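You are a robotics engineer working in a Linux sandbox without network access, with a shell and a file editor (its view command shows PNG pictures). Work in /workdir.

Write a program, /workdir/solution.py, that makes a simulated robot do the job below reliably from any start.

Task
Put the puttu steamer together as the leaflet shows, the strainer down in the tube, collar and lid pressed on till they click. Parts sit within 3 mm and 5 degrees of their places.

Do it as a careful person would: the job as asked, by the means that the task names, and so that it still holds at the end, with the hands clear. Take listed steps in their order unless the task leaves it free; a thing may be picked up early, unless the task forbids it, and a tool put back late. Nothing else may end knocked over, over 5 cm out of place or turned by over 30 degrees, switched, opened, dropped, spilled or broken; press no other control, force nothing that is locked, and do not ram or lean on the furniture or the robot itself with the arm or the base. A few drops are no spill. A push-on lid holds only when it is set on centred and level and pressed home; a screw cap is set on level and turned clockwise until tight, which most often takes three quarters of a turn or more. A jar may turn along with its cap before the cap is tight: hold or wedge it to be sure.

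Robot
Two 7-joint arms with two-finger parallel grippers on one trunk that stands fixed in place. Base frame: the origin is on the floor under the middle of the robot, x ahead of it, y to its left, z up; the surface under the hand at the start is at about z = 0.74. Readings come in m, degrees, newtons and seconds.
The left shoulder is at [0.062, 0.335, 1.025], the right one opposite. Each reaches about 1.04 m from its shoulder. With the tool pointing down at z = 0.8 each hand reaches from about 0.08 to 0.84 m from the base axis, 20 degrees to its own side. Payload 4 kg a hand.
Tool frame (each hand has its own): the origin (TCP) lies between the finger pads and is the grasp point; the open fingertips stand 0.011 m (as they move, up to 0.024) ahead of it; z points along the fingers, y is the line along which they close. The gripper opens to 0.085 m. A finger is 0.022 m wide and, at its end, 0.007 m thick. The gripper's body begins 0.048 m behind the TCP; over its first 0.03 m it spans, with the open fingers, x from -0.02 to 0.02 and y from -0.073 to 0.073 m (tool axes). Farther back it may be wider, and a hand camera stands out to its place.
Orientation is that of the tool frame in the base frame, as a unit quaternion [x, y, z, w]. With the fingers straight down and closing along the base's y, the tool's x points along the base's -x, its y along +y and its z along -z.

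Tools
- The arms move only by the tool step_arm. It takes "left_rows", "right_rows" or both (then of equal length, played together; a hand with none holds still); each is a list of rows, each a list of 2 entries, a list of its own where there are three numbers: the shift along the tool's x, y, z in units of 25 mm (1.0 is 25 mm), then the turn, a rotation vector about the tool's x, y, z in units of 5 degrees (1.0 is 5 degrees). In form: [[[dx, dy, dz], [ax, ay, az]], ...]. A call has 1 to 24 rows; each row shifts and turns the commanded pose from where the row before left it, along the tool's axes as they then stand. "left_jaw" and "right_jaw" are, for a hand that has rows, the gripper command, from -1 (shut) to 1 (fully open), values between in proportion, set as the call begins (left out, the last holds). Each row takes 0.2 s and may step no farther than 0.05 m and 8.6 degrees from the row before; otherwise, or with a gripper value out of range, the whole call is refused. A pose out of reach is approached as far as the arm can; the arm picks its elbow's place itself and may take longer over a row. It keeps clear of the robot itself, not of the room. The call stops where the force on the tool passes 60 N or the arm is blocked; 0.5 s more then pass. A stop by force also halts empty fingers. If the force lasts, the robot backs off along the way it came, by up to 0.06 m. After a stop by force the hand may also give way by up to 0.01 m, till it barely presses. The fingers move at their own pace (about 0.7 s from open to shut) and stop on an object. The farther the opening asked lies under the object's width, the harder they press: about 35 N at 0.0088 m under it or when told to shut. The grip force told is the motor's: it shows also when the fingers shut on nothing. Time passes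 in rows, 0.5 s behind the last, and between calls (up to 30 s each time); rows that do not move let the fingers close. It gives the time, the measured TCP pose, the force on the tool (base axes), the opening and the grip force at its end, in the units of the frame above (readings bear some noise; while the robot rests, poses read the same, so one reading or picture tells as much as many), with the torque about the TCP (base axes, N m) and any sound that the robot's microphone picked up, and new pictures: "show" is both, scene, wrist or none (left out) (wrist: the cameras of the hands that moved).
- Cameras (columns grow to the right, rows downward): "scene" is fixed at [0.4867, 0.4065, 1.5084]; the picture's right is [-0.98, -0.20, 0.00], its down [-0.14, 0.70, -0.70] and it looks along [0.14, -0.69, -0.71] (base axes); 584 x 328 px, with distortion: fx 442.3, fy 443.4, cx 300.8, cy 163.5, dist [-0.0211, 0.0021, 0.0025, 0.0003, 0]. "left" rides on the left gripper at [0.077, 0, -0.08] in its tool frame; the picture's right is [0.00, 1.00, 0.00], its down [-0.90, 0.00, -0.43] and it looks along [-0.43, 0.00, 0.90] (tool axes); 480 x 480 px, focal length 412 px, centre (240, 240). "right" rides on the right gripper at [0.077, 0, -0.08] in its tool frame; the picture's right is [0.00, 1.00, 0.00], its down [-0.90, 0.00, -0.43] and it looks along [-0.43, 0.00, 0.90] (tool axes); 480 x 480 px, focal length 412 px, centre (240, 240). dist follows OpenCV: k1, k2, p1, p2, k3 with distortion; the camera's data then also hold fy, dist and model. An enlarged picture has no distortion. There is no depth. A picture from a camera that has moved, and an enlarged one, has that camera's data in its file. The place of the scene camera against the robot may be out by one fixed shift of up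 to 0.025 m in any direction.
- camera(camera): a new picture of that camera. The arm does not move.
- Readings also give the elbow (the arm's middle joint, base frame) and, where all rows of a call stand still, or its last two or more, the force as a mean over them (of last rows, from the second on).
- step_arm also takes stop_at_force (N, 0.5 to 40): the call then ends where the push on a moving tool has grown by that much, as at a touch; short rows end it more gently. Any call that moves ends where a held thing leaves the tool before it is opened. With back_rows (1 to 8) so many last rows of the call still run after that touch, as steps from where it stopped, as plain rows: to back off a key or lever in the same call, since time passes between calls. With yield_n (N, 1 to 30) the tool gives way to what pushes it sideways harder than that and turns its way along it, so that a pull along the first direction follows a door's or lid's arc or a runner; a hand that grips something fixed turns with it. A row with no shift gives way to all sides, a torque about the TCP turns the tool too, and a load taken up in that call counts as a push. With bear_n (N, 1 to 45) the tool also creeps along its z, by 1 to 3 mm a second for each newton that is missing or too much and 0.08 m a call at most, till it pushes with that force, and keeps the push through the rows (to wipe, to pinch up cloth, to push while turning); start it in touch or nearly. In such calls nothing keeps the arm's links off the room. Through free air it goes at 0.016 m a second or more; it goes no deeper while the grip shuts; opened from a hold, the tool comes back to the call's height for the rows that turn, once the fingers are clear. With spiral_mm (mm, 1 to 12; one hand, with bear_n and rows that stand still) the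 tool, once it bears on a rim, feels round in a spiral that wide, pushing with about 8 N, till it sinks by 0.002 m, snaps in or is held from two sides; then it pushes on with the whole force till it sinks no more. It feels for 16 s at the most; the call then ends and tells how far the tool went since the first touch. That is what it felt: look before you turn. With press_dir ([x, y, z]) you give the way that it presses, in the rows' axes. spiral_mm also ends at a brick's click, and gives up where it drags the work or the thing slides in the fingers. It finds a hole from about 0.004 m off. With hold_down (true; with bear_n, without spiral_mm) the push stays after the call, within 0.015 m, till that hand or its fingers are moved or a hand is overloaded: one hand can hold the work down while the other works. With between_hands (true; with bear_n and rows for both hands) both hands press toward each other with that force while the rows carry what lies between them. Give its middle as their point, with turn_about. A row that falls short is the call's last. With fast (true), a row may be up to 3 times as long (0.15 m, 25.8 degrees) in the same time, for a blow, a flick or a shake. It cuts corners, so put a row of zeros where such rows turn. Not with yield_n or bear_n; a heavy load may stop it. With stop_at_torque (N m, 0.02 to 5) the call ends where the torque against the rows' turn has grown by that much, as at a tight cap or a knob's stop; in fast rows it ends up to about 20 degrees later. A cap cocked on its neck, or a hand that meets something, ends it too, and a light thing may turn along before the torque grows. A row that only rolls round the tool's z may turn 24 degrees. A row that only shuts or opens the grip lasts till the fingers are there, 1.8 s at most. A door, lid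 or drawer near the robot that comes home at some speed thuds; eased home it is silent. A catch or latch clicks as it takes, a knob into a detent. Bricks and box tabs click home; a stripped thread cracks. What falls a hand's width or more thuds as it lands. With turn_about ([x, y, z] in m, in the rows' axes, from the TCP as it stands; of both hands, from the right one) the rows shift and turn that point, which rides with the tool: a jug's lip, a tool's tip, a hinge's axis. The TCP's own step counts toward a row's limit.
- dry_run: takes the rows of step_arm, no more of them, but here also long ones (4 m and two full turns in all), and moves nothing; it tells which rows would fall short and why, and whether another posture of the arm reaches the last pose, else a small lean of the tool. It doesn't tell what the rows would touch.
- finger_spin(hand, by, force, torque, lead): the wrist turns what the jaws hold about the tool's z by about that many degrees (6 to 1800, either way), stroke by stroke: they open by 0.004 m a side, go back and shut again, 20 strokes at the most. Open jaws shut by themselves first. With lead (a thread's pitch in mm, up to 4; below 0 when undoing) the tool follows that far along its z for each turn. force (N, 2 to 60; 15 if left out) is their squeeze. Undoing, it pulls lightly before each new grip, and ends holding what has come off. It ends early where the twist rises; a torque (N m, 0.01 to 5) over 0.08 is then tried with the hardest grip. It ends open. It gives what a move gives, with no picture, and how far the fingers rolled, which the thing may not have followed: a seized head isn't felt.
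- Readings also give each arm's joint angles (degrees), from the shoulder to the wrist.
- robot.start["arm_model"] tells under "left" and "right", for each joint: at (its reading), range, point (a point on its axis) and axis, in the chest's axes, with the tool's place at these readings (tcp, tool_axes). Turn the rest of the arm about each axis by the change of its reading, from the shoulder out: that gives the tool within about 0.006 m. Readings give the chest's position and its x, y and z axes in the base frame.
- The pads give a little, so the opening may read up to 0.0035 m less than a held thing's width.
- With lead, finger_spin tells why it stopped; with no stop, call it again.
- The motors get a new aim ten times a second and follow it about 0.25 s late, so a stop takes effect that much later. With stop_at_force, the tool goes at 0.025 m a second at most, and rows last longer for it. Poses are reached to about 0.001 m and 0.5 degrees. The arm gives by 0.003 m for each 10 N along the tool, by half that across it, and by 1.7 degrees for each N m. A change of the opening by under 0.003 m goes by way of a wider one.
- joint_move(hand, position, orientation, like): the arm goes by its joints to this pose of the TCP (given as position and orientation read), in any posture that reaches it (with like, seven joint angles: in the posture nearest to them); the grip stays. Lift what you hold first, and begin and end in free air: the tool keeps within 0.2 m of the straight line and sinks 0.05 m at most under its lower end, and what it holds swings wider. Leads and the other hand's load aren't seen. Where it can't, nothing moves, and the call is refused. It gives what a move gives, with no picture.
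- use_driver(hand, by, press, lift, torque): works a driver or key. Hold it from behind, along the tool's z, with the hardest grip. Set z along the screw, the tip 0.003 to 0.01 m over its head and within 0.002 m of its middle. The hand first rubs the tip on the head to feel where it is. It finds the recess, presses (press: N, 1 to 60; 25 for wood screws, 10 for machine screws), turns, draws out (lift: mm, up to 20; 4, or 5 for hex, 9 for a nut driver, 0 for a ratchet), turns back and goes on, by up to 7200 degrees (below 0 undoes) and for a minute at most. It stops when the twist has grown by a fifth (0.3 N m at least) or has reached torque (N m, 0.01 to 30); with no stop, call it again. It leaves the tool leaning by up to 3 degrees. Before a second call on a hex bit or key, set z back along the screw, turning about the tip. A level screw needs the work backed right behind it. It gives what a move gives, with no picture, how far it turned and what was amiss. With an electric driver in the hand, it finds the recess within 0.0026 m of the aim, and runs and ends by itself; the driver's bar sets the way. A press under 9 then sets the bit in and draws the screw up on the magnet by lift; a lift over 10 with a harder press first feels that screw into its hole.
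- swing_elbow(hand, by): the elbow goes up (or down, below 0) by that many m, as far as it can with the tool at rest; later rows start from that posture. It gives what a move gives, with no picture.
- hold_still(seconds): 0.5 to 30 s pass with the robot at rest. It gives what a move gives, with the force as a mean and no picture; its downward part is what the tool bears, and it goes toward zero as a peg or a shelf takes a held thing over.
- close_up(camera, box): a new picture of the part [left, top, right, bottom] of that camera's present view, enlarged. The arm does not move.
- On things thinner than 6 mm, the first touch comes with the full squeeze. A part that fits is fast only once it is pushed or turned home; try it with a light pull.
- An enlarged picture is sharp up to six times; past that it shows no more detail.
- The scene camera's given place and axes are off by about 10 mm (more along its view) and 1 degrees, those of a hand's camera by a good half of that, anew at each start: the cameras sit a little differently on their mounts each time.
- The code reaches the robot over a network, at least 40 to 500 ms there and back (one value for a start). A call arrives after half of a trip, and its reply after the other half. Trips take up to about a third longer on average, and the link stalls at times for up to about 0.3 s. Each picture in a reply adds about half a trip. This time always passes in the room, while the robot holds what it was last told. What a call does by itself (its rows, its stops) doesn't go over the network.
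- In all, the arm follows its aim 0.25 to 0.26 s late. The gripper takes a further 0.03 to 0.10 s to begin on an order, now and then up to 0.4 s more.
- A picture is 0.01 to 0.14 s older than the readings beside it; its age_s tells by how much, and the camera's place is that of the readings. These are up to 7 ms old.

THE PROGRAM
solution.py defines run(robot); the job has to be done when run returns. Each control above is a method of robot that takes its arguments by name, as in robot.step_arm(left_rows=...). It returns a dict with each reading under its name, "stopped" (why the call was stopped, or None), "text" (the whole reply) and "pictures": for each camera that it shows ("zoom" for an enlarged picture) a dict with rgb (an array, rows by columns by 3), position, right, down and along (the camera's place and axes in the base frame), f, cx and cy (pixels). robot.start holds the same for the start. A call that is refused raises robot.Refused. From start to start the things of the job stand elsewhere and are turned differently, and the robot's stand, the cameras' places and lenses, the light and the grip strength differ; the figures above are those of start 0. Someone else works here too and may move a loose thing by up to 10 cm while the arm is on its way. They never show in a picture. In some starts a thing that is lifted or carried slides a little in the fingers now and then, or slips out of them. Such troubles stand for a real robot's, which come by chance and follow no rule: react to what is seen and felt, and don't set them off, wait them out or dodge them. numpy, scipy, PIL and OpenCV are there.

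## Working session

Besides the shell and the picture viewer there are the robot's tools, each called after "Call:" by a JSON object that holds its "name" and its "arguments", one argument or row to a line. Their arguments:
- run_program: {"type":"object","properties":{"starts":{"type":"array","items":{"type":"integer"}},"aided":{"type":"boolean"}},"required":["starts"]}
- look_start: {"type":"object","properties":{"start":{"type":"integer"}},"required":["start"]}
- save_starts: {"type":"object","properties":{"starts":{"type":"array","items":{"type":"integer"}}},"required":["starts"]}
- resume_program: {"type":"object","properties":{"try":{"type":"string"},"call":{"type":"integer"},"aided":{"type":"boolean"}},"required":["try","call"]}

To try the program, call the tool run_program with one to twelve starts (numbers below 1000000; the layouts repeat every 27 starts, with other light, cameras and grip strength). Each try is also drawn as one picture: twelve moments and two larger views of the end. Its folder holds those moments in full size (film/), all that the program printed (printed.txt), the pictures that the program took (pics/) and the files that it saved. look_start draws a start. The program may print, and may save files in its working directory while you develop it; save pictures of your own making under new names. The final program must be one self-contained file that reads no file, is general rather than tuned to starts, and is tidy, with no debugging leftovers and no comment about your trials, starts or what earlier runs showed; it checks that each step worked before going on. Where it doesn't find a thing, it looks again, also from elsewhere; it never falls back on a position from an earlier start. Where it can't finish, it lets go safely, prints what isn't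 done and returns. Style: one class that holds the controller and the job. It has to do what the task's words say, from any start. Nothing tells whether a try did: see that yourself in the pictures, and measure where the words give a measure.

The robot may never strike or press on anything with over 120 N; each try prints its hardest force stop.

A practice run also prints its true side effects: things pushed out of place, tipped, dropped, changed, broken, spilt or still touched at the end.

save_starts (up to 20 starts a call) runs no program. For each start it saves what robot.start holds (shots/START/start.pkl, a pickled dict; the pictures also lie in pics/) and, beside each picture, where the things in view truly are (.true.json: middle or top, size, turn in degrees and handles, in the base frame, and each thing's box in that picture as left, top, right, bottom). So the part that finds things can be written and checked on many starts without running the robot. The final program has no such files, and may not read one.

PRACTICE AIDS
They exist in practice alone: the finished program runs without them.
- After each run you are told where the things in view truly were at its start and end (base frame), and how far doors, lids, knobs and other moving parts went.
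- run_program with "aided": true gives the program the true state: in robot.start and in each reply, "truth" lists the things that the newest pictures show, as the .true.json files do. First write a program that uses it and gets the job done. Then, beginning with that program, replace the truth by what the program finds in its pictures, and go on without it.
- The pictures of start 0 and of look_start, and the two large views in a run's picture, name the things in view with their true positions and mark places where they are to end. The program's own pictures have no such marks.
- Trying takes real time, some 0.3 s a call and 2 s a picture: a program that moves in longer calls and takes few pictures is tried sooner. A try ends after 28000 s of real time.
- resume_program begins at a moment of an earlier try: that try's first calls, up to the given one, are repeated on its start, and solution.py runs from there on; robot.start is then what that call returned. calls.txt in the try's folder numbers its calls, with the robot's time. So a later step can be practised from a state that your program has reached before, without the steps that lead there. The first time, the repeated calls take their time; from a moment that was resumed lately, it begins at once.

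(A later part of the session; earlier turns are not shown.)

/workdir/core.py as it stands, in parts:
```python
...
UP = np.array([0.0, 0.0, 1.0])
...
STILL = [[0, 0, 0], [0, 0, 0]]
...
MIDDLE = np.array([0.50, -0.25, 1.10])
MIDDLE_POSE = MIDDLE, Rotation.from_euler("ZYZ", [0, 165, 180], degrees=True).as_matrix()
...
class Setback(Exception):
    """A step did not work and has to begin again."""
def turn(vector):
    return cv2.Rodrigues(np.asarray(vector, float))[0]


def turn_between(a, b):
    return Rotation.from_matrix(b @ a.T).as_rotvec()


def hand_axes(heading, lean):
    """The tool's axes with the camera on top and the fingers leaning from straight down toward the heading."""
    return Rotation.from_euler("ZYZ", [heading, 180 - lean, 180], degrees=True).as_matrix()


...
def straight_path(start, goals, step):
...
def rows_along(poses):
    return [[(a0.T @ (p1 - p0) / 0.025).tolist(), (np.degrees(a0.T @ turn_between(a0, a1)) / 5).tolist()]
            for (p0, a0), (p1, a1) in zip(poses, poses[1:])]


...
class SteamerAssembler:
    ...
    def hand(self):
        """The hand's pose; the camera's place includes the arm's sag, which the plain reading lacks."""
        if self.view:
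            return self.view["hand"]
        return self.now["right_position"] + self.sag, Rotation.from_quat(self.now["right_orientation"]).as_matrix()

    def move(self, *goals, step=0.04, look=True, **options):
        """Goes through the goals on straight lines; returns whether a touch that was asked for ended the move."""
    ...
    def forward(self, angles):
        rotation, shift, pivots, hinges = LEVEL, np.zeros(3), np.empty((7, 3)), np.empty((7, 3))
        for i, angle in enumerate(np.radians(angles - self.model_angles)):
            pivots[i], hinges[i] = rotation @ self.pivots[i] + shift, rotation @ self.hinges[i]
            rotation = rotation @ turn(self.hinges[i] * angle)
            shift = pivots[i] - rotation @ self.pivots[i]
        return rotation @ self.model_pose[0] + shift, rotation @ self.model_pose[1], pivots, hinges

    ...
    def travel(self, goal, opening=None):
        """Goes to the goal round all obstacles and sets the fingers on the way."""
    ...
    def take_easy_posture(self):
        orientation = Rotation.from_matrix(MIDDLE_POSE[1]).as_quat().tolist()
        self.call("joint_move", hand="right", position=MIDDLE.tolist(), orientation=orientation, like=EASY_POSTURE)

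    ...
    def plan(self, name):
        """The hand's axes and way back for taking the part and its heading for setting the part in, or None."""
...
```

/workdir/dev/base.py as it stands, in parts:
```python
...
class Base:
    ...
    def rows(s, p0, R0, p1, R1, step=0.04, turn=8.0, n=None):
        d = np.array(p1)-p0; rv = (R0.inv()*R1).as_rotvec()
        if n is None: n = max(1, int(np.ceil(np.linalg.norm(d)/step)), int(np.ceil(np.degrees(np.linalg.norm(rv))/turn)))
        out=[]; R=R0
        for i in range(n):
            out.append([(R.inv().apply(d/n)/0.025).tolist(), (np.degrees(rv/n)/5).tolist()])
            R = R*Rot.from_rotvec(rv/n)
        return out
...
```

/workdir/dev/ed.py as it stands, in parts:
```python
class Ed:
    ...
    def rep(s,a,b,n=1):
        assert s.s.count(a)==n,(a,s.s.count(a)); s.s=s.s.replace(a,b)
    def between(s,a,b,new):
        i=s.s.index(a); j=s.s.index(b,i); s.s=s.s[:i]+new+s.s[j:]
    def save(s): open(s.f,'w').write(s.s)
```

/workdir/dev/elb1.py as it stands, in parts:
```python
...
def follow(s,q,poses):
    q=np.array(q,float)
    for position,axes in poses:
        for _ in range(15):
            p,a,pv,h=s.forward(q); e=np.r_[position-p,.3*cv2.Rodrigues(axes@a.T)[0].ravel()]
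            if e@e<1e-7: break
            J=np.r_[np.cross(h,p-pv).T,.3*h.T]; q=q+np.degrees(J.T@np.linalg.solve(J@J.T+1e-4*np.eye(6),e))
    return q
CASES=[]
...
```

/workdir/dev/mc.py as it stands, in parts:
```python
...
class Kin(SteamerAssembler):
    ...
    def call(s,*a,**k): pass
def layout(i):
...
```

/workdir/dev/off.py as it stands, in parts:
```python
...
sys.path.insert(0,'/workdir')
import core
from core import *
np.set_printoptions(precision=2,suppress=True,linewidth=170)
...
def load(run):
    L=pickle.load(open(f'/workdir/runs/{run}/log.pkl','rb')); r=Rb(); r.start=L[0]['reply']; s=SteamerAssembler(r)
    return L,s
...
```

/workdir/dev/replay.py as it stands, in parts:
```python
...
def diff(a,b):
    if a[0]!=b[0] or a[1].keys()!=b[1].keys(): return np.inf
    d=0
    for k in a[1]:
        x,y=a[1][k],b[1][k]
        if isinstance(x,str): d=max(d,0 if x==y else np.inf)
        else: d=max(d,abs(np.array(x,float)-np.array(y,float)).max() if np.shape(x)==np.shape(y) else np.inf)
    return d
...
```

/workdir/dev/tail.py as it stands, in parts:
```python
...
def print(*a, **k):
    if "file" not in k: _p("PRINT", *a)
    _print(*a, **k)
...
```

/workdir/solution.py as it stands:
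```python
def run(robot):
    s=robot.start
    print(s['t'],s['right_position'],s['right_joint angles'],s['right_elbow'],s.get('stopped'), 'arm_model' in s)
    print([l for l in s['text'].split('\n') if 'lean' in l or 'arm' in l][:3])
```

Call:
{"name": "resume_program", "arguments": {
  "try": "033_start130",
  "call": 56
}}

```text
start 130: the program ran to its end; ended at 159 s after 0 calls; force stops 0; side effects: none; picture: runs/035_start130/film.png
truly, at the start (base frame, m): round-bellied steamer pot middle [0.733, -0.226, 0.795], turned -93.0 degrees; steamer tube middle [0.582, -0.025, 0.817], turned 19.0 degrees; long-stemmed strainer middle [0.515, -0.187, 0.801], turned -45.0 degrees; red rubber collar middle [0.507, -0.335, 0.752], turned 89.0 degrees; black-knobbed steamer lid middle [0.814, -0.039, 0.759], turned -81.0 degrees; brass ball stem middle [0.674, 0.068, 0.779], turned 90.0 degrees; flat brass ring middle [0.654, 0.158, 0.747], turned -90.0 degrees; tall vase stem middle [0.694, 0.248, 0.785], turned 90.0 degrees; pointed brass finial middle [0.629, 0.343, 0.772], turned 90.0 degrees
truly, at the end (base frame, m): round-bellied steamer pot middle [0.732, -0.226, 0.795], turned -93.0 degrees; steamer tube middle [0.694, -0.205, 0.922], turned 22.0 degrees; long-stemmed strainer middle [0.548, -0.267, 0.756], turned 47.0 degrees; red rubber collar middle [0.694, -0.204, 0.85], turned 99.0 degrees; black-knobbed steamer lid middle [0.814, -0.039, 0.759], turned -81.0 degrees; pointed brass finial middle [0.629, 0.343, 0.772], turned 90.0 degrees; brass ball stem middle [0.674, 0.068, 0.779], turned 90.0 degrees; tall vase stem middle [0.694, 0.248, 0.785], turned 90.0 degrees; brass bell collar middle [0.644, 0.503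, 0.75], turned -90.0 degrees; brass lamp foot middle [0.754, 0.373, 0.778], turned 90.0 degrees; flat brass ring middle [0.654, 0.158, 0.747], turned -90.0 degrees; cotton wick middle [0.799, 0.076, 0.761], turned -129.0 degrees
159.1 [0.5379, -0.2419, 0.8634] [15.7, 53.3, 44.3, 82.0, -56.0, 92.4, -24.9] [0.3887, -0.2452, 1.2737] None True
[]
```

Call:
{"name": "resume_program", "arguments": {
  "try": "033_start130",
  "call": 59
}}

```text
start 130: the program ran to its end; ended at 168 s after 0 calls; force stops 0; side effects: puttu strainer is still touched; picture: runs/036_start130/film.png
truly, at the start (base frame, m): round-bellied steamer pot middle [0.733, -0.226, 0.795], turned -93.0 degrees; steamer tube middle [0.582, -0.025, 0.817], turned 19.0 degrees; long-stemmed strainer middle [0.515, -0.187, 0.801], turned -45.0 degrees; red rubber collar middle [0.507, -0.335, 0.752], turned 89.0 degrees; black-knobbed steamer lid middle [0.814, -0.039, 0.759], turned -81.0 degrees; brass ball stem middle [0.674, 0.068, 0.779], turned 90.0 degrees; flat brass ring middle [0.654, 0.158, 0.747], turned -90.0 degrees; tall vase stem middle [0.694, 0.248, 0.785], turned 90.0 degrees; pointed brass finial middle [0.629, 0.343, 0.772], turned 90.0 degrees
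truly, at the end (base frame, m): round-bellied steamer pot middle [0.732, -0.226, 0.795], turned -93.0 degrees; steamer tube middle [0.694, -0.205, 0.922], turned 22.0 degrees; long-stemmed strainer middle [0.547, -0.268, 0.826], turned 42.0 degrees; red rubber collar middle [0.694, -0.204, 0.85], turned 99.0 degrees; black-knobbed steamer lid middle [0.814, -0.039, 0.759], turned -81.0 degrees; pointed brass finial middle [0.629, 0.343, 0.772], turned 90.0 degrees; brass ball stem middle [0.674, 0.068, 0.779], turned 90.0 degrees; tall vase stem middle [0.694, 0.248, 0.785], turned 90.0 degrees; brass bell collar middle [0.644, 0.503, 0.75], turned -90.0 degrees; brass lamp foot middle [0.754, 0.373, 0.778], turned 90.0 degrees; flat brass ring middle [0.654, 0.158, 0.747], turned -90.0 degrees; cotton wick middle [0.799, 0.076, 0.761], turned -129.0 degrees
168.2 [0.537, -0.2463, 0.8488] [14.5, 54.3, 42.8, 82.4, -55.8, 90.9, -24.0] [0.3947, -0.2502, 1.2677] None True
[]
```

Call:
{"name": "resume_program", "arguments": {
  "try": "033_start130",
  "call": 60
}}

```text
start 130: the program ran to its end; ended at 173 s after 0 calls; force stops 0; side effects: puttu strainer is still touched; picture: runs/037_start130/film.png
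truly, at the start (base frame, m): round-bellied steamer pot middle [0.733, -0.226, 0.795], turned -93.0 degrees; steamer tube middle [0.582, -0.025, 0.817], turned 19.0 degrees; long-stemmed strainer middle [0.515, -0.187, 0.801], turned -45.0 degrees; red rubber collar middle [0.507, -0.335, 0.752], turned 89.0 degrees; black-knobbed steamer lid middle [0.814, -0.039, 0.759], turned -81.0 degrees; brass ball stem middle [0.674, 0.068, 0.779], turned 90.0 degrees; flat brass ring middle [0.654, 0.158, 0.747], turned -90.0 degrees; tall vase stem middle [0.694, 0.248, 0.785], turned 90.0 degrees; pointed brass finial middle [0.629, 0.343, 0.772], turned 90.0 degrees
truly, at the end (base frame, m): round-bellied steamer pot middle [0.732, -0.226, 0.795], turned -93.0 degrees; steamer tube middle [0.694, -0.205, 0.922], turned 22.0 degrees; long-stemmed strainer middle [0.547, -0.266, 0.826], turned 42.0 degrees; red rubber collar middle [0.694, -0.204, 0.85], turned 99.0 degrees; black-knobbed steamer lid middle [0.814, -0.039, 0.759], turned -81.0 degrees; pointed brass finial middle [0.629, 0.343, 0.772], turned 90.0 degrees; brass ball stem middle [0.674, 0.068, 0.779], turned 90.0 degrees; tall vase stem middle [0.694, 0.248, 0.785], turned 90.0 degrees; brass bell collar middle [0.644, 0.503, 0.75], turned -90.0 degrees; brass lamp foot middle [0.754, 0.373, 0.778], turned 90.0 degrees; flat brass ring middle [0.654, 0.158, 0.747], turned -90.0 degrees; cotton wick middle [0.799, 0.076, 0.761], turned -129.0 degrees
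172.5 [0.5362, -0.2437, 0.8483] [-16.1, 49.9, -15.4, 80.8, -19.1, 69.8, -50.7] [0.3652, -0.4252, 1.2981] stopped in row 2 (right hand): the arm was blocked (upper arm on something outside); the commanded pose is now the measured one True
['the right upper arm leant on something, up to 37 N', 'stopped in row 2 (right hand): the arm was blocked (upper arm on something outside); the commanded pose is now the measured one']
```

Call:
{"name": "resume_program", "arguments": {
  "try": "033_start130",
  "call": 63
}}

```text
start 130: the program ran to its end; ended at 180 s after 0 calls; force stops 0; side effects: puttu strainer is still touched; picture: runs/038_start130/film.png
truly, at the start (base frame, m): round-bellied steamer pot middle [0.733, -0.226, 0.795], turned -93.0 degrees; steamer tube middle [0.582, -0.025, 0.817], turned 19.0 degrees; long-stemmed strainer middle [0.515, -0.187, 0.801], turned -45.0 degrees; red rubber collar middle [0.507, -0.335, 0.752], turned 89.0 degrees; black-knobbed steamer lid middle [0.814, -0.039, 0.759], turned -81.0 degrees; brass ball stem middle [0.674, 0.068, 0.779], turned 90.0 degrees; flat brass ring middle [0.654, 0.158, 0.747], turned -90.0 degrees; tall vase stem middle [0.694, 0.248, 0.785], turned 90.0 degrees; pointed brass finial middle [0.629, 0.343, 0.772], turned 90.0 degrees
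truly, at the end (base frame, m): round-bellied steamer pot middle [0.732, -0.226, 0.795], turned -93.0 degrees; steamer tube middle [0.694, -0.205, 0.922], turned 22.0 degrees; long-stemmed strainer middle [0.547, -0.218, 0.853], turned 41.0 degrees; red rubber collar middle [0.694, -0.204, 0.85], turned 99.0 degrees; black-knobbed steamer lid middle [0.814, -0.039, 0.759], turned -81.0 degrees; brass ball stem middle [0.674, 0.068, 0.779], turned 90.0 degrees; pointed brass finial middle [0.629, 0.343, 0.772], turned 90.0 degrees; tall vase stem middle [0.694, 0.248, 0.785], turned 90.0 degrees; brass bell collar middle [0.644, 0.503, 0.75], turned -90.0 degrees; flat brass ring middle [0.654, 0.158, 0.747], turned -90.0 degrees; cotton wick middle [0.799, 0.076, 0.761], turned -129.0 degrees; brass lamp foot middle [0.754, 0.373, 0.778], turned 90.0 degrees; cotton wick middle [0.849, 0.076, 0.761], turned 59.0 degrees
179.4 [0.5323, -0.1964, 0.8744] [-17.0, 48.5, -29.7, 80.9, -7.4, 67.3, -60.1] [0.3572, -0.4282, 1.3071] stopped in row 2 (right hand): the arm was blocked (upper arm on something outside); the commanded pose is now the measured one True
['the right upper arm leant on something, up to 67 N', 'hardest press of base, trunk or arm so far: 71 N', 'stopped in row 2 (right hand): the arm was blocked (upper arm on something outside); the commanded pose is now the measured one']
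```

```bash
cd /workdir; cp core.py solution.py; cd dev; cat > elb2.py <<'E'
from elb1 import *
def track(s,q,poses):
    out=[]
    for p in poses:
        q=follow(s,q,[p]); P,A,pv,h=s.forward(q); out.append((q,pv[3],pv[5],P))
    return out
R=[]
for run,i,s,q0,poses,q1,dt,el in CASES:
    if abs(q1-q0).max()<4: continue
    T=track(s,q0,poses); e1=s.forward(q1)[2][3]; dev=np.linalg.norm(T[-1][1]-e1)
    E=np.array([t[1] for t in T]); W=np.array([t[2] for t in T]); Q=np.array([t[0] for t in T])
    F=np.concatenate([np.linspace(e,w,8) for e,w in zip(E,W)])
    k=np.argmin(np.hypot(*F[:,:2].T))
    step=abs(np.diff(np.r_[[q0],Q],axis=0)).max()
    R.append((dev,run,i,np.hypot(*F[k,:2]),F[k],k%8,np.hypot(*W[:,:2].T).min(),Q[:,3].max(),abs(Q[:,1]).min(),abs(Q[:,5]).min(),step,dt/len(poses)))
pickle.dump(R,open('elb2.pkl','wb'))
def show(r): print(f'dev {r[0]*1000:3.0f} {r[1]} {r[2]} fore {r[3]:.3f} at {r[4]} {r[5]} wrist {r[6]:.3f} q4max {r[7]:.0f} q2min {r[8]:.0f} q6min {r[9]:.0f} step {r[10]:.0f} s/row {r[11]:.2f}')
for r in sorted(R,key=lambda r:-r[0])[:24]: show(r)
print()
for r in sorted(R,key=lambda r:r[3])[:30]: show(r)
E
OMP_NUM_THREADS=1 timeout 500 python3 elb2.py
```

```text
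dev 290 018_start3 8 fore 0.251 at [ 0.19 -0.17  1.39] 0 wrist 0.277 q4max 156 q2min 2 q6min 24 step 44 s/row 0.44
dev 259 032_start3 71 fore 0.052 at [-0.    0.05  1.11] 2 wrist 0.180 q4max 118 q2min 74 q6min 34 step 7 s/row 0.36
dev 253 032_start8 65 fore 0.050 at [-0.01  0.05  1.11] 2 wrist 0.181 q4max 120 q2min 73 q6min 34 step 7 s/row 0.36
dev 229 020_start17 58 fore 0.032 at [ 0.02 -0.03  1.31] 0 wrist 0.251 q4max 137 q2min 38 q6min 48 step 10 s/row 0.37
dev 219 017_start41 25 fore 0.023 at [0.01 0.02 1.25] 0 wrist 0.221 q4max 127 q2min 34 q6min 21 step 10 s/row 0.43
dev 169 020_start14 27 fore 0.022 at [ 0.02 -0.01  1.29] 0 wrist 0.223 q4max 127 q2min 21 q6min 19 step 11 s/row 0.36
dev 167 008_start0 58 fore 0.349 at [ 0.27 -0.22  1.38] 0 wrist 0.653 q4max 95 q2min 33 q6min 88 step 91 s/row 0.31
dev 160 032_start14 79 fore 0.036 at [-0.01  0.03  1.19] 1 wrist 0.225 q4max 115 q2min 63 q6min 2 step 6 s/row 0.36
dev  71 015_start6 9 fore 0.201 at [ 0.13 -0.15  1.4 ] 0 wrist 0.463 q4max 107 q2min 17 q6min 42 step 13 s/row 0.67
dev  65 016_start53 25 fore 0.007 at [-0.    0.01  1.27] 0 wrist 0.297 q4max 108 q2min 26 q6min 52 step 7 s/row 0.35
dev  64 008_start2 9 fore 0.201 at [ 0.13 -0.15  1.4 ] 0 wrist 0.464 q4max 114 q2min 10 q6min 42 step 13 s/row 0.52
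dev  58 017_start41 27 fore 0.048 at [0.02 0.04 1.15] 1 wrist 0.220 q4max 127 q2min 68 q6min 37 step 4 s/row 0.55
dev  57 020_start16 9 fore 0.200 at [ 0.13 -0.15  1.4 ] 0 wrist 0.460 q4max 113 q2min 13 q6min 41 step 13 s/row 1.21
dev  52 014_start2 9 fore 0.200 at [ 0.13 -0.15  1.4 ] 0 wrist 0.463 q4max 115 q2min 11 q6min 41 step 13 s/row 0.58
dev  47 018_start3 20 fore 0.302 at [ 0.16 -0.26  1.43] 0 wrist 0.512 q4max 94 q2min 12 q6min 74 step 6 s/row 0.25
dev  43 020_start17 56 fore 0.174 at [ 0.11 -0.13  1.39] 0 wrist 0.478 q4max 136 q2min 13 q6min 29 step 20 s/row 0.26
dev  36 008_start5 53 fore 0.166 at [ 0.16 -0.04  1.31] 0 wrist 0.462 q4max 76 q2min 46 q6min 85 step 6 s/row 0.28
dev  35 020_start20 43 fore 0.237 at [ 0.21 -0.11  1.35] 0 wrist 0.477 q4max 103 q2min 33 q6min 24 step 18 s/row 0.34
dev  34 026_start56 71 fore 0.267 at [ 0.11 -0.24  1.43] 0 wrist 0.407 q4max 98 q2min 4 q6min 63 step 26 s/row 0.33
dev  32 008_start1 22 fore 0.288 at [ 0.14 -0.25  1.43] 0 wrist 0.409 q4max 105 q2min 15 q6min 29 step 14 s/row 0.32
dev  32 032_start8 115 fore 0.285 at [ 0.14 -0.25  1.43] 0 wrist 0.531 q4max 99 q2min 15 q6min 42 step 13 s/row 0.31
dev  32 017_start41 28 fore 0.035 at [0.03 0.02 1.26] 0 wrist 0.221 q4max 126 q2min 27 q6min 36 step 15 s/row 0.32
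dev  31 022_start40 25 fore 0.234 at [ 0.11 -0.21  1.43] 0 wrist 0.360 q4max 105 q2min 12 q6min 54 step 12 s/row 0.26
dev  31 026_start67 33 fore 0.252 at [ 0.12 -0.22  1.43] 0 wrist 0.362 q4max 105 q2min 11 q6min 53 step 13 s/row 0.31

dev  65 016_start53 25 fore 0.007 at [-0.    0.01  1.27] 0 wrist 0.297 q4max 108 q2min 26 q6min 52 step 7 s/row 0.35
dev 169 020_start14 27 fore 0.022 at [ 0.02 -0.01  1.29] 0 wrist 0.223 q4max 127 q2min 21 q6min 19 step 11 s/row 0.36
dev 219 017_start41 25 fore 0.023 at [0.01 0.02 1.25] 0 wrist 0.221 q4max 127 q2min 34 q6min 21 step 10 s/row 0.43
dev 229 020_start17 58 fore 0.032 at [ 0.02 -0.03  1.31] 0 wrist 0.251 q4max 137 q2min 38 q6min 48 step 10 s/row 0.37
dev  32 017_start41 28 fore 0.035 at [0.03 0.02 1.26] 0 wrist 0.221 q4max 126 q2min 27 q6min 36 step 15 s/row 0.32
dev 160 032_start14 79 fore 0.036 at [-0.01  0.03  1.19] 1 wrist 0.225 q4max 115 q2min 63 q6min 2 step 6 s/row 0.36
dev  17 020_start14 29 fore 0.039 at [0.02 0.03 1.24] 0 wrist 0.223 q4max 126 q2min 59 q6min 44 step 4 s/row 0.35
dev   2 020_start14 30 fore 0.043 at [0.03 0.03 1.25] 0 wrist 0.224 q4max 126 q2min 31 q6min 46 step 9 s/row 0.36
dev  58 017_start41 27 fore 0.048 at [0.02 0.04 1.15] 1 wrist 0.220 q4max 127 q2min 68 q6min 37 step 4 s/row 0.55
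dev   1 032_start3 74 fore 0.049 at [0.05 0.   1.28] 0 wrist 0.179 q4max 104 q2min 45 q6min 55 step 2 s/row 0.29
dev   1 032_start8 68 fore 0.050 at [0.05 0.01 1.28] 0 wrist 0.181 q4max 104 q2min 45 q6min 54 step 2 s/row 0.29
dev 253 032_start8 65 fore 0.050 at [-0.01  0.05  1.11] 2 wrist 0.181 q4max 120 q2min 73 q6min 34 step 7 s/row 0.36
dev 259 032_start3 71 fore 0.052 at [-0.    0.05  1.11] 2 wrist 0.180 q4max 118 q2min 74 q6min 34 step 7 s/row 0.36
dev  31 020_start15 37 fore 0.056 at [ 0.01 -0.05  1.34] 0 wrist 0.297 q4max 115 q2min 36 q6min 43 step 3 s/row 0.36
dev   1 032_start14 82 fore 0.060 at [ 0.06 -0.01  1.29] 0 wrist 0.223 q4max 114 q2min 43 q6min 30 step 3 s/row 0.26
dev   1 032_start3 75 fore 0.068 at [ 0.06 -0.02  1.3 ] 1 wrist 0.179 q4max 103 q2min 26 q6min 53 step 10 s/row 0.29
dev   1 032_start8 69 fore 0.068 at [ 0.06 -0.02  1.3 ] 1 wrist 0.180 q4max 104 q2min 25 q6min 53 step 10 s/row 0.29
dev   3 016_start42 27 fore 0.072 at [ 0.07 -0.02  1.31] 0 wrist 0.345 q4max 103 q2min 35 q6min 35 step 7 s/row 0.36
dev   3 017_start42 27 fore 0.073 at [ 0.07 -0.02  1.31] 0 wrist 0.345 q4max 107 q2min 31 q6min 23 step 8 s/row 0.36
dev   1 008_start5 47 fore 0.073 at [ 0.06 -0.04  1.33] 0 wrist 0.368 q4max 106 q2min 29 q6min 65 step 9 s/row 0.25
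dev   4 008_start5 42 fore 0.074 at [ 0.07 -0.03  1.32] 0 wrist 0.369 q4max 110 q2min 44 q6min 60 step 3 s/row 0.40
dev  17 018_start3 11 fore 0.077 at [ 0.06 -0.05  1.34] 0 wrist 0.172 q4max 124 q2min 1 q6min 44 step 24 s/row 0.41
dev   7 008_start5 41 fore 0.078 at [ 0.06 -0.05  1.34] 0 wrist 0.370 q4max 105 q2min 35 q6min 65 step 7 s/row 0.33
dev   1 016_start42 33 fore 0.082 at [ 0.07 -0.04  1.33] 0 wrist 0.346 q4max 106 q2min 38 q6min 58 step 3 s/row 0.31
dev   1 020_start19 39 fore 0.083 at [ 0.07 -0.04  1.33] 0 wrist 0.384 q4max 112 q2min 42 q6min 46 step 4 s/row 0.40
dev   3 020_start19 40 fore 0.083 at [ 0.07 -0.04  1.33] 0 wrist 0.385 q4max 109 q2min 42 q6min 49 step 10 s/row 0.57
dev   4 016_start42 32 fore 0.084 at [ 0.07 -0.05  1.34] 0 wrist 0.344 q4max 109 q2min 38 q6min 53 step 2 s/row 0.32
dev   3 016_start42 28 fore 0.085 at [ 0.06 -0.06  1.35] 0 wrist 0.344 q4max 108 q2min 38 q6min 54 step 4 s/row 0.45
dev   4 016_start42 35 fore 0.087 at [ 0.08 -0.03  1.32] 0 wrist 0.384 q4max 96 q2min 42 q6min 73 step 3 s/row 0.38
dev   2 020_start15 39 fore 0.088 at [ 0.02 -0.09  1.37] 0 wrist 0.297 q4max 112 q2min 33 q6min 45 step 4 s/row 0.38
```

```bash
cd /workdir/dev; cat > elb3.py <<'E'
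from elb1 import *
import re
def follow2(s,q,poses,sub=1,w=np.ones(7),rot=.3,damp=1e-4):
    q=np.array(q,float); P=straight_path(s.forward(q)[:2],poses,.05/sub) if sub>1 else poses
    if sub>1:
        P=[]; prev=s.forward(q)[:2]
        for p in poses:
            sp=turn_between(prev[1],p[1]); P+=[(prev[0]+(p[0]-prev[0])*k/sub,turn(sp*k/sub)@prev[1]) for k in range(1,sub+1)]; prev=p
    for position,axes in P:
        for _ in range(30):
            p,a,pv,h=s.forward(q); e=np.r_[position-p,rot*cv2.Rodrigues(axes@a.T)[0].ravel()]
            if e@e<1e-7: break
            J=np.r_[np.cross(h,p-pv).T,rot*h.T]; q=q+np.degrees(w*(J.T@np.linalg.solve((J*w)@J.T+damp*np.eye(6),e)))
    return q
R=pickle.load(open('elb2.pkl','rb')); key={(r[1],r[2]):r for r in R}
C=[c for c in CASES if (c[0],c[1]) in key and key[c[0],c[1]][3]>.09 and key[c[0],c[1]][7]<140 and key[c[0],c[1]][10]<60 and abs(c[5]-c[3]).max()>20]
big=[c for c in C if key[c[0],c[1]][0]>.012]; C=big+C[::8]
print(len(big),len(C))
def ev(**k):
    E=np.array([np.linalg.norm(c[2].forward(follow2(c[2],c[3],c[4],**k))[2][3]-c[2].forward(c[5])[2][3]) for c in C])*1000
    print(k,'big',np.percentile(E[:len(big)],[50,90,100]),'rest',np.percentile(E[len(big):],[50,90,100]),flush=True); return E
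ev(); ev(sub=4); ev(damp=1e-2); ev(damp=1e-3)
for j in range(7):
    for f in (.7,1.4):
        w=np.ones(7); w[j]=f; ev(w=w)
E
OMP_NUM_THREADS=1 timeout 550 python3 elb3.py
```

```text
33 170
{} big [25.75 51.2  70.94] rest [ 2.85  6.28 34.25]
{'sub': 4} big [21.72 50.5  71.18] rest [ 2.84  5.68 25.21]
{'damp': 0.01} big [22.87 51.46 71.54] rest [ 2.89  6.03 27.3 ]
{'damp': 0.001} big [24.42 51.32 71.14] rest [ 2.76  6.08 26.09]
{'w': array([0.7, 1. , 1. , 1. , 1. , 1. , 1. ])} big [33.82 65.95 85.88] rest [ 5.12 11.41 52.83]
{'w': array([1.4, 1. , 1. , 1. , 1. , 1. , 1. ])} big [21.88 41.8  59.51] rest [ 3.57  8.97 33.62]
{'w': array([1. , 0.7, 1. , 1. , 1. , 1. , 1. ])} big [26.22 49.24 69.59] rest [ 3.12  7.77 30.63]
{'w': array([1. , 1.4, 1. , 1. , 1. , 1. , 1. ])} big [25.83 52.55 71.86] rest [ 3.38  8.61 38.32]
{'w': array([1. , 1. , 0.7, 1. , 1. , 1. , 1. ])} big [28.66 61.03 83.62] rest [ 6.1  15.59 53.94]
{'w': array([1. , 1. , 1.4, 1. , 1. , 1. , 1. ])} big [25.73 43.04 60.51] rest [ 4.95 12.67 32.62]
{'w': array([1. , 1. , 1. , 0.7, 1. , 1. , 1. ])} big [25.95 50.96 70.68] rest [ 2.85  6.32 34.63]
{'w': array([1. , 1. , 1. , 1.4, 1. , 1. , 1. ])} big [25.64 51.36 71.11] rest [ 2.87  6.25 33.96]
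{'w': array([1. , 1. , 1. , 1. , 0.7, 1. , 1. ])} big [27.62 50.65 64.69] rest [ 4.46 11.54 41.01]
{'w': array([1. , 1. , 1. , 1. , 1.4, 1. , 1. ])} big [26.17 57.02 75.85] rest [ 4.03 11.69 53.27]
{'w': array([1. , 1. , 1. , 1. , 1. , 0.7, 1. ])} big [25.33 53.66 75.82] rest [ 3.63  7.9  30.22]
{'w': array([1. , 1. , 1. , 1. , 1. , 1.4, 1. ])} big [26.95 50.95 67.77] rest [ 2.99  6.5  36.87]
{'w': array([1. , 1. , 1. , 1. , 1. , 1. , 0.7])} big [23.69 46.74 52.73] rest [ 7.97 19.29 45.33]
{'w': array([1. , 1. , 1. , 1. , 1. , 1. , 1.4])} big [29.7  67.95 90.68] rest [ 6.29 17.64 53.08]
```

```bash
cd /workdir; cp core.py solution.py; cat >> solution.py <<'E'
def run(robot):
    s=SteamerAssembler(robot); np.set_printoptions(precision=3,suppress=True)
    p,a=s.hand(); goal=(np.array([.432,.048,.814]),hand_axes(0,60))
    half=((p+goal[0])/2, turn(turn_between(a,goal[1])/2)@a)
    way=[(p,a),(np.r_[half[0][:2],.90],half[1]),(goal[0]+.05*UP,goal[1]),goal]
    poses=straight_path((p,a),way,.04); rows=rows_along(poses)
    r=robot.dry_run(right_rows=rows); print(len(rows),r['text'])
    for k in range(0,len(rows),2):
        r=robot.step_arm(right_rows=rows[k:k+2]); print(r['t'],r['right_joint angles'],r['right_elbow'],r['stopped'])
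E
```

```text
(no output)
```

Call:
{"name": "resume_program", "arguments": {
  "try": "033_start130",
  "call": 59
}}

```text
start 130: the program ran to its end; ended at 183 s after 10 calls; force stops 0; side effects: puttu strainer is still touched; picture: runs/039_start130/film.png
truly, at the start (base frame, m): round-bellied steamer pot middle [0.733, -0.226, 0.795], turned -93.0 degrees; steamer tube middle [0.582, -0.025, 0.817], turned 19.0 degrees; long-stemmed strainer middle [0.515, -0.187, 0.801], turned -45.0 degrees; red rubber collar middle [0.507, -0.335, 0.752], turned 89.0 degrees; black-knobbed steamer lid middle [0.814, -0.039, 0.759], turned -81.0 degrees; brass ball stem middle [0.674, 0.068, 0.779], turned 90.0 degrees; flat brass ring middle [0.654, 0.158, 0.747], turned -90.0 degrees; tall vase stem middle [0.694, 0.248, 0.785], turned 90.0 degrees; pointed brass finial middle [0.629, 0.343, 0.772], turned 90.0 degrees
truly, at the end (base frame, m): round-bellied steamer pot middle [0.732, -0.226, 0.795], turned -93.0 degrees; steamer tube middle [0.694, -0.205, 0.922], turned 22.0 degrees; long-stemmed strainer middle [0.45, 0.048, 0.838], turned 26.0 degrees; red rubber collar middle [0.694, -0.204, 0.85], turned 99.0 degrees; black-knobbed steamer lid middle [0.814, -0.039, 0.759], turned -81.0 degrees; brass ball stem middle [0.674, 0.068, 0.779], turned 90.0 degrees; flat brass ring middle [0.654, 0.158, 0.747], turned -90.0 degrees; tall vase stem middle [0.694, 0.248, 0.785], turned 90.0 degrees; pointed brass finial middle [0.629, 0.343, 0.772], turned 90.0 degrees; cotton wick middle [0.799, 0.076, 0.761], turned -129.0 degrees; brass bell collar middle [0.644, 0.503, 0.75], turned -90.0 degrees; cotton wick middle [0.799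, 0.22, 0.761], turned 90.0 degrees; steel wick tray middle [0.824, 0.148, 0.744], turned -90.0 degrees; brass lamp foot middle [0.754, 0.373, 0.778], turned 90.0 degrees; cotton wick middle [0.849, 0.076, 0.761], turned 59.0 degrees
17 every row is in reach
169.5 [21.6, 49.7, 45.6, 88.8, -55.2, 84.0, -20.6] [0.3635, -0.217, 1.2924] None
170.6 [36.4, 41.0, 48.7, 99.2, -52.6, 68.2, -17.8] [0.2923, -0.1707, 1.3367] None
171.7 [53.3, 34.3, 53.1, 107.9, -50.2, 51.6, -17.4] [0.2095, -0.1415, 1.3685] None
172.8 [72.1, 31.6, 58.3, 113.2, -43.7, 36.7, -23.3] [0.1385, -0.1186, 1.3772] None
173.8 [88.0, 35.9, 61.3, 118.9, -41.9, 20.6, -27.6] [0.0756, -0.082, 1.3616] None
177.1 [96.5, 40.8, 54.2, 121.2, 18.8, 7.9, -91.2] [0.036, -0.0516, 1.3394] None
180.5 [94.6, 44.3, 34.3, 119.9, 85.4, 27.9, -158.0] [0.0449, -0.0348, 1.3213] None
182.1 [91.5, 51.4, 23.5, 118.3, 93.5, 39.9, -167.1] [0.0566, -0.0001, 1.286] None
182.9 [90.9, 55.1, 22.7, 117.6, 95.9, 40.2, -171.7] [0.0623, 0.0161, 1.2629] None
```

```bash
cd /workdir; cp core.py solution.py; cd dev; cat ed.py; cat mcw.py; cat exp9.py; cat exp6.py; python3 - <<'E'
from mc import *
s=layout(22)
for z in (0,.04,.08):
  for dx,dy in ((0,0),(0,.05),(0,.1),(-.03,.1)):
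    for lean in (15,25,35):
        s.take_easy_posture(); s.move((MIDDLE+(dx,dy,z),hand_axes(0,lean))); q=s.now['right_joint angles']; print(z,dx,dy,lean,q.round(),s.forward(q)[2][3].round(3))
E
```

```text
class Ed:
    def __init__(s,f='/workdir/core.py'): s.f=f; s.s=open(f).read()
    def rep(s,a,b,n=1):
        assert s.s.count(a)==n,(a,s.s.count(a)); s.s=s.s.replace(a,b)
    def between(s,a,b,new):
        i=s.s.index(a); j=s.s.index(b,i); s.s=s.s[:i]+new+s.s[j:]
    def save(s): open(s.f,'w').write(s.s)
from mc import *
def attempt(s,n,pose):
    log=[]
    if tilt_of(pose[1])<1:
        s.places[n]=pose[0]
        if s.plan(n): return 'direct'
    w=PARTS[n]['across'][0]; op=min(w+.024,FULL_OPENING)
    g,b=s.plan_lift(n,pose,op); d=f'h{heading_of(g[1]):.0f} l{lean_of(g[1]):.0f}'
    try:
        s.travel((g[0]+.085*b,g[1]),op); s.move(g); s.held=n; s.now['right_width']=w; s.hold_at(pose); s.shift(.07*b)
        l=s.plan_landing(True) or s.plan_landing(False)
        if l is None: return 'FAIL landing '+d
        s.travel((l[0]+.04*UP,l[1]))
    except Setback: return 'FAIL way '+d
    return 'moved'
def wall_trial(seed,lying):
    g=np.random.default_rng(seed); s=layout(seed%27)
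    if len(s.places)<5: return None
    n=g.choice(STEPS,p=[.2,.1,.2,.5])
    for k in STEPS[:STEPS.index(n)]: s.done.append(k); s.places[k]=s.seat_of(k)
    s.places.pop(n); tilt,h=PARTS[n]['rests'][0] if lying else (0,height_of(n)/2)
    for _ in range(100):
        st=np.array([g.uniform(.38,.80),0,.74+h,g.uniform(0,6.28),np.radians(tilt)]); gap=g.uniform(0,.04)
        st[1]=s.wall-.012+gap-part_balls(n,pose_of(n,st))[:,1].min()
        if distances(part_balls(n,pose_of(n,st))[:,:3],s.obstacles()).min()>.01: break
    try: r=attempt(s,n,pose_of(n,st))
    except Setback: r='FAIL grasp'
    return n,r,st,gap,s
if __name__=='__main__':
    C=collections.Counter()
    for seed in range(int(sys.argv[2]),int(sys.argv[3])):
        o=wall_trial(seed,int(sys.argv[1]))
        if not o: continue
        n,r,st,gap,s=o; C[str(n),' '.join(r.split()[:2])]+=1
        if 'FAIL' in r: print(seed,n,r,f'x {st[0]:.2f} gap {gap*1000:.0f} yaw {np.degrees(st[3]):.0f} wall {s.wall:.2f} pot',s.places['pot'][:2],flush=True)
    print(sorted(C.items()))
_take0, _put = SteamerAssembler.take, set()
def _take(s, name):
    if name in ("strainer", "lid") and name not in _put:
        _put.add(name)
        w = PARTS[name]["across"][0]; op = min(w + 0.024, FULL_OPENING); src = s.places[name]
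        x = s.places["pot"][0] + (0.104 if name == "lid" else -0.13)
        target = np.array([x, s.wall - 0.012 + max(PARTS[name]["body"])[0] + 0.007, s.counter])
        g, b = s.plan_lift(name, (target, LEVEL), op)
        Rs = [turn(np.radians(h) * UP) for h in range(0, 360, 15)]
        c = s.safest_grasp(name, (src, LEVEL), op, [(0, (src + R @ (g[0] - target), R @ g[1]), k) for R in Rs for k in (UP, -(R @ g[1])[:, 2])])
        if c:
            g0, b0 = c
            s.travel((g0[0] + 0.085 * b0, g0[1]), op)
            if not s.move(g0, step=0.005, stop_at_force=3) and s.grip(name, (src, LEVEL), w, 0.7 * w):
                s.shift(0.07 * b0, step=0.01)
                s.travel((g[0] + 0.05 * b, g[1])); s.move((g[0] - 0.002 * UP, g[1]), step=0.004, stop_at_force=2)
                s.held = None; s.set_fingers(op); s.shift(0.085 * b, step=0.015)
                _p("DROP at wall", name, target * 1000); s.places.pop(name)
            else: s.shift(0.085 * b0)
    return _take0(s, name)
SteamerAssembler.take = _take
_fm0 = SteamerAssembler.find_mouth
_dropped = []
def _fm(s, name, heading):
    rng = np.random.default_rng(int(s.robot.start["right_joint angles"][0] * 1e4) % 99991 + int(abs(s.mount_error[0]) * 1e7))
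    if name in WHICH and name not in _dropped:
        _dropped.append(name)
        h, tilt = dict(lid=(0.16, 70), collar=(0.05, 100), strainer=(0.05, 18), tube=(0.04, 26))[name]
        foot = s.places[name] + h * UP
        foot[:2] += 0.25 * (np.array([0.48, -0.28]) - foot[:2])
        for _ in range(25):
            p, a = s.hand_pose_for(foot)
            d = rng.uniform(0, 6.28)
            goal = (p, turn(np.radians(tilt) * np.array([np.cos(d), np.sin(d), 0])) @ a)
            if s.ease([goal]) > 8 and s.clearance(goal, hand_balls(0.085), s.obstacles(without=name)) > 0.005 and s.route(goal, 0.085): break
        else: return _fm0(s, name, heading)
        s.travel(goal)
        _p("DROP", name)
        s.set_fingers(0.085); held = s.held; s.held = None; s.shift(0.06 * UP); s.held = held; s.set_fingers(0)
    return _fm0(s, name, heading)
SteamerAssembler.find_mouth = _fm
WHICH = STEPS
0 0 0 15 [49.  9. 44. 91. -5. 68. -5.] [ 0.11 -0.28  1.44]
0 0 0 25 [ 56.   1.  42. 101.   6.  54. -16.] [ 0.07 -0.33  1.45]
0 0 0 35 [ 58.  -6.  38. 111.  22.  42. -32.] [ 0.04 -0.37  1.44]
0 0 0.05 15 [ 54.  11.  42.  89.  -4.  68. -12.] [ 0.12 -0.27  1.44]
0 0 0.05 25 [ 60.   3.  41.  99.   7.  55. -23.] [ 0.08 -0.31  1.45]
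0 0 0.05 35 [ 64.  -3.  36. 109.  24.  44. -40.] [ 0.06 -0.35  1.45]
0 0 0.1 15 [ 57.  14.  40.  85.  -4.  70. -18.] [ 0.12 -0.25  1.43]
0 0 0.1 25 [ 64.   7.  39.  96.   7.  56. -29.] [ 0.09 -0.28  1.44]
0 0 0.1 35 [ 69.   2.  36. 106.  25.  45. -46.] [ 0.07 -0.32  1.45]
0 -0.03 0.1 15 [ 61.   9.  39.  90.  -0.  69. -23.] [ 0.1  -0.27  1.44]
0 -0.03 0.1 25 [ 67.   3.  37.  99.  13.  57. -36.] [ 0.08 -0.31  1.45]
0 -0.03 0.1 35 [ 70.  -2.  32. 109.  30.  48. -53.] [ 0.06 -0.34  1.45]
0.04 0 0 15 [49.  8. 44. 84. -4. 75. -6.] [ 0.11 -0.29  1.44]
0.04 0 0 25 [ 56.  -0.  42.  95.   7.  61. -16.] [ 0.07 -0.33  1.45]
0.04 0 0 35 [ 59.  -8.  37. 105.  22.  49. -30.] [ 0.04 -0.38  1.44]
0.04 0 0.05 15 [ 53.  10.  42.  82.  -4.  76. -12.] [ 0.11 -0.27  1.44]
0.04 0 0.05 25 [ 60.   2.  40.  93.   8.  62. -23.] [ 0.08 -0.31  1.45]
0.04 0 0.05 35 [ 64.  -4.  35. 103.  23.  51. -38.] [ 0.06 -0.36  1.45]
0.04 0 0.1 15 [ 57.  13.  41.  79.  -4.  77. -18.] [ 0.12 -0.25  1.43]
0.04 0 0.1 25 [ 64.   6.  39.  89.   8.  64. -28.] [ 0.09 -0.29  1.44]
0.04 0 0.1 35 [ 69.   0.  35.  99.  23.  53. -43.] [ 0.07 -0.33  1.45]
0.04 -0.03 0.1 15 [ 61.   9.  39.  83.  -0.  76. -22.] [ 0.1  -0.27  1.44]
0.04 -0.03 0.1 25 [ 67.   2.  36.  93.  13.  64. -34.] [ 0.07 -0.32  1.45]
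0.04 -0.03 0.1 35 [ 70.  -4.  31. 102.  28.  55. -50.] [ 0.06 -0.35  1.45]
0.08 0 0 15 [48.  9. 44. 77. -5. 82. -5.] [ 0.11 -0.28  1.44]
0.08 0 0 25 [ 56.  -0.  42.  88.   7.  68. -15.] [ 0.07 -0.33  1.45]
0.08 0 0 35 [ 59.  -8.  36.  98.  21.  57. -29.] [ 0.04 -0.38  1.44]
0.08 0 0.05 15 [ 52.  11.  42.  74.  -4.  83. -12.] [ 0.12 -0.27  1.44]
0.08 0 0.05 25 [ 60.   2.  40.  85.   7.  69. -22.] [ 0.08 -0.32  1.45]
0.08 0 0.05 35 [ 64.  -5.  35.  96.  22.  58. -35.] [ 0.05 -0.36  1.45]
0.08 0 0.1 15 [ 56.  14.  41.  71.  -5.  84. -17.] [ 0.12 -0.25  1.43]
0.08 0 0.1 25 [ 63.   6.  39.  82.   7.  71. -27.] [ 0.09 -0.29  1.44]
0.08 0 0.1 35 [ 68.  -0.  34.  93.  22.  60. -41.] [ 0.07 -0.33  1.45]
0.08 -0.03 0.1 15 [ 60.   9.  40.  75.  -1.  83. -22.] [ 0.1  -0.27  1.44]
0.08 -0.03 0.1 25 [ 67.   2.  36.  86.  12.  71. -33.] [ 0.07 -0.32  1.45]
0.08 -0.03 0.1 35 [ 70.  -4.  30.  96.  27.  62. -47.] [ 0.06 -0.36  1.45]
```

```bash
cd /workdir/dev; cat > e1.py <<'E'
from ed import Ed
e=Ed()
e.between('''        """Goes through the goals on straight lines; returns whether''','''            if stopped and "left the tool"''','''        """Goes through the goals on straight lines; returns whether a touch that was asked for ended the move.

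        Brisk moves are sent in short calls, as the arm may swing its elbow wide to prepare for a long one.
        """
        rows = rows_along(straight_path(self.hand(), goals, step)) + [STILL] * (2 if look else 0)
        batch = 24 if "stop_at_force" in options else 8
        for first in range(0, len(rows), batch):
            show = "wrist" if look and first + batch >= len(rows) else "none"
            stopped = self.call("step_arm", right_rows=rows[first:first + batch], show=show, **options)
            if stopped and "upper arm" in stopped:
                self.call("swing_elbow", hand="right", by=0.15)
''')
e.rep('''        """Follows the poses as the arm would; gives the least angle left to a joint's limit, or 0 if it fails."""
''','''        """Follows the poses as the arm would; gives the least angle left to a joint's limit, or 0 if it fails.

        The arm has to keep off the wall and the robot's own neck; little room at the end counts like a near limit.
        """
''')
e.between('''            elbow, wrist = pivots[3], pivots[5]''','''            if room < min(last_room''','''            forearm = np.linspace(pivots[3], pivots[5], 7)
            off_wall, off_neck = forearm[:, 1] - self.wall, np.hypot(*forearm[:, :2].T)
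            room = min(off_wall[0] - 0.105, off_wall[-1] - 0.075, off_neck.min() - 0.09, off_neck[-1] - 0.16)
''')
e.rep('forearms.append(np.linspace(elbow, wrist, 7)[3:])','forearms.append(forearm[3:])')
e.rep('return spare if free else 0','return min(spare, 3 + 300 * room) if free else 0')
e.rep('self.travel((MIDDLE + 0.08 * UP, hand_axes(0, 35)))','self.travel((MIDDLE + 0.08 * UP, MIDDLE_POSE[1]))')
e.save()
E
python3 e1.py; export OMP_NUM_THREADS=1; (timeout 560 python3 mc.py 0 400 2 > a.txt &  timeout 560 python3 mc.py 1 400 2 > b.txt; wait); cat a.txt b.txt
```

```text
Traceback (most recent call last):
  File "/workdir/dev/mc.py", line 65, in <module>
    r=trial(seed)
  File "/workdir/dev/mc.py", line 52, in trial
    stage='plan'; axes,back,h=s.plan(n); d=f'h{heading_of(axes):.0f} l{lean_of(axes):.0f} s{np.degrees(np.arccos(back[2])):.0f}'
                  ^^^^^^^^^^^
TypeError: cannot unpack non-iterable NoneType object
Traceback (most recent call last):
  File "/workdir/dev/mc.py", line 65, in <module>
    r=trial(seed)
  File "/workdir/dev/mc.py", line 52, in trial
    stage='plan'; axes,back,h=s.plan(n); d=f'h{heading_of(axes):.0f} l{lean_of(axes):.0f} s{np.degrees(np.arccos(back[2])):.0f}'
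                  ^^^^^^^^^^^
TypeError: cannot unpack non-iterable NoneType object
```

```bash
cd /workdir/dev; python3 - <<'E'
from ed import Ed
e=Ed('/workdir/dev/mc.py')
e.rep("stage='plan'; axes,back,h=s.plan(n);","stage='plan'; pl=s.plan(n)\n        if pl is None: raise Setback('no direct grasp')\n        axes,back,h=pl;")
e.save()
e=Ed('/workdir/dev/off.py')
e.rep("import core\n","import os\nif os.environ.get('CORE'): sys.modules['core']=__import__(os.environ['CORE'])\nimport core\n"); e.save()
E
export OMP_NUM_THREADS=1; (timeout 570 python3 mc.py 0 300 1 > a.txt &  CORE=core_v033 timeout 570 python3 mc.py 0 300 1 > b.txt; wait); cat a.txt; echo OLD; cat b.txt
```

```text
170 lid pot FAIL plan: no direct grasp [ 0.68 -0.38] pot [ 0.68 -0.38] gap 0.033 wall -0.59 0s
197 lid lid FAIL plan: no direct grasp [ 0.77 -0.39] pot [ 0.62 -0.3 ] gap 0.035 wall -0.59 0s
243 lid pot FAIL plan: no direct grasp [ 0.67 -0.26] pot [ 0.67 -0.26] gap 0.029 wall -0.49 0s
{'ok': 297, 'resets': 0, 'FAIL': 3} time mean 0.6 max 4.0
OLD
170 lid pot FAIL plan: no direct grasp [ 0.68 -0.38] pot [ 0.68 -0.38] gap 0.033 wall -0.59 0s
197 lid lid FAIL plan: no direct grasp [ 0.77 -0.39] pot [ 0.62 -0.3 ] gap 0.035 wall -0.59 0s
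243 lid pot FAIL plan: no direct grasp [ 0.67 -0.26] pot [ 0.67 -0.26] gap 0.029 wall -0.49 0s
245 lid lid FAIL carry h90 l15 s0: the arm has no free  [ 0.75 -0.38] pot [ 0.6  -0.24] gap 0.044 wall -0.54 12s
{'ok': 296, 'resets': 0, 'FAIL': 4} time mean 0.7 max 12.3
```

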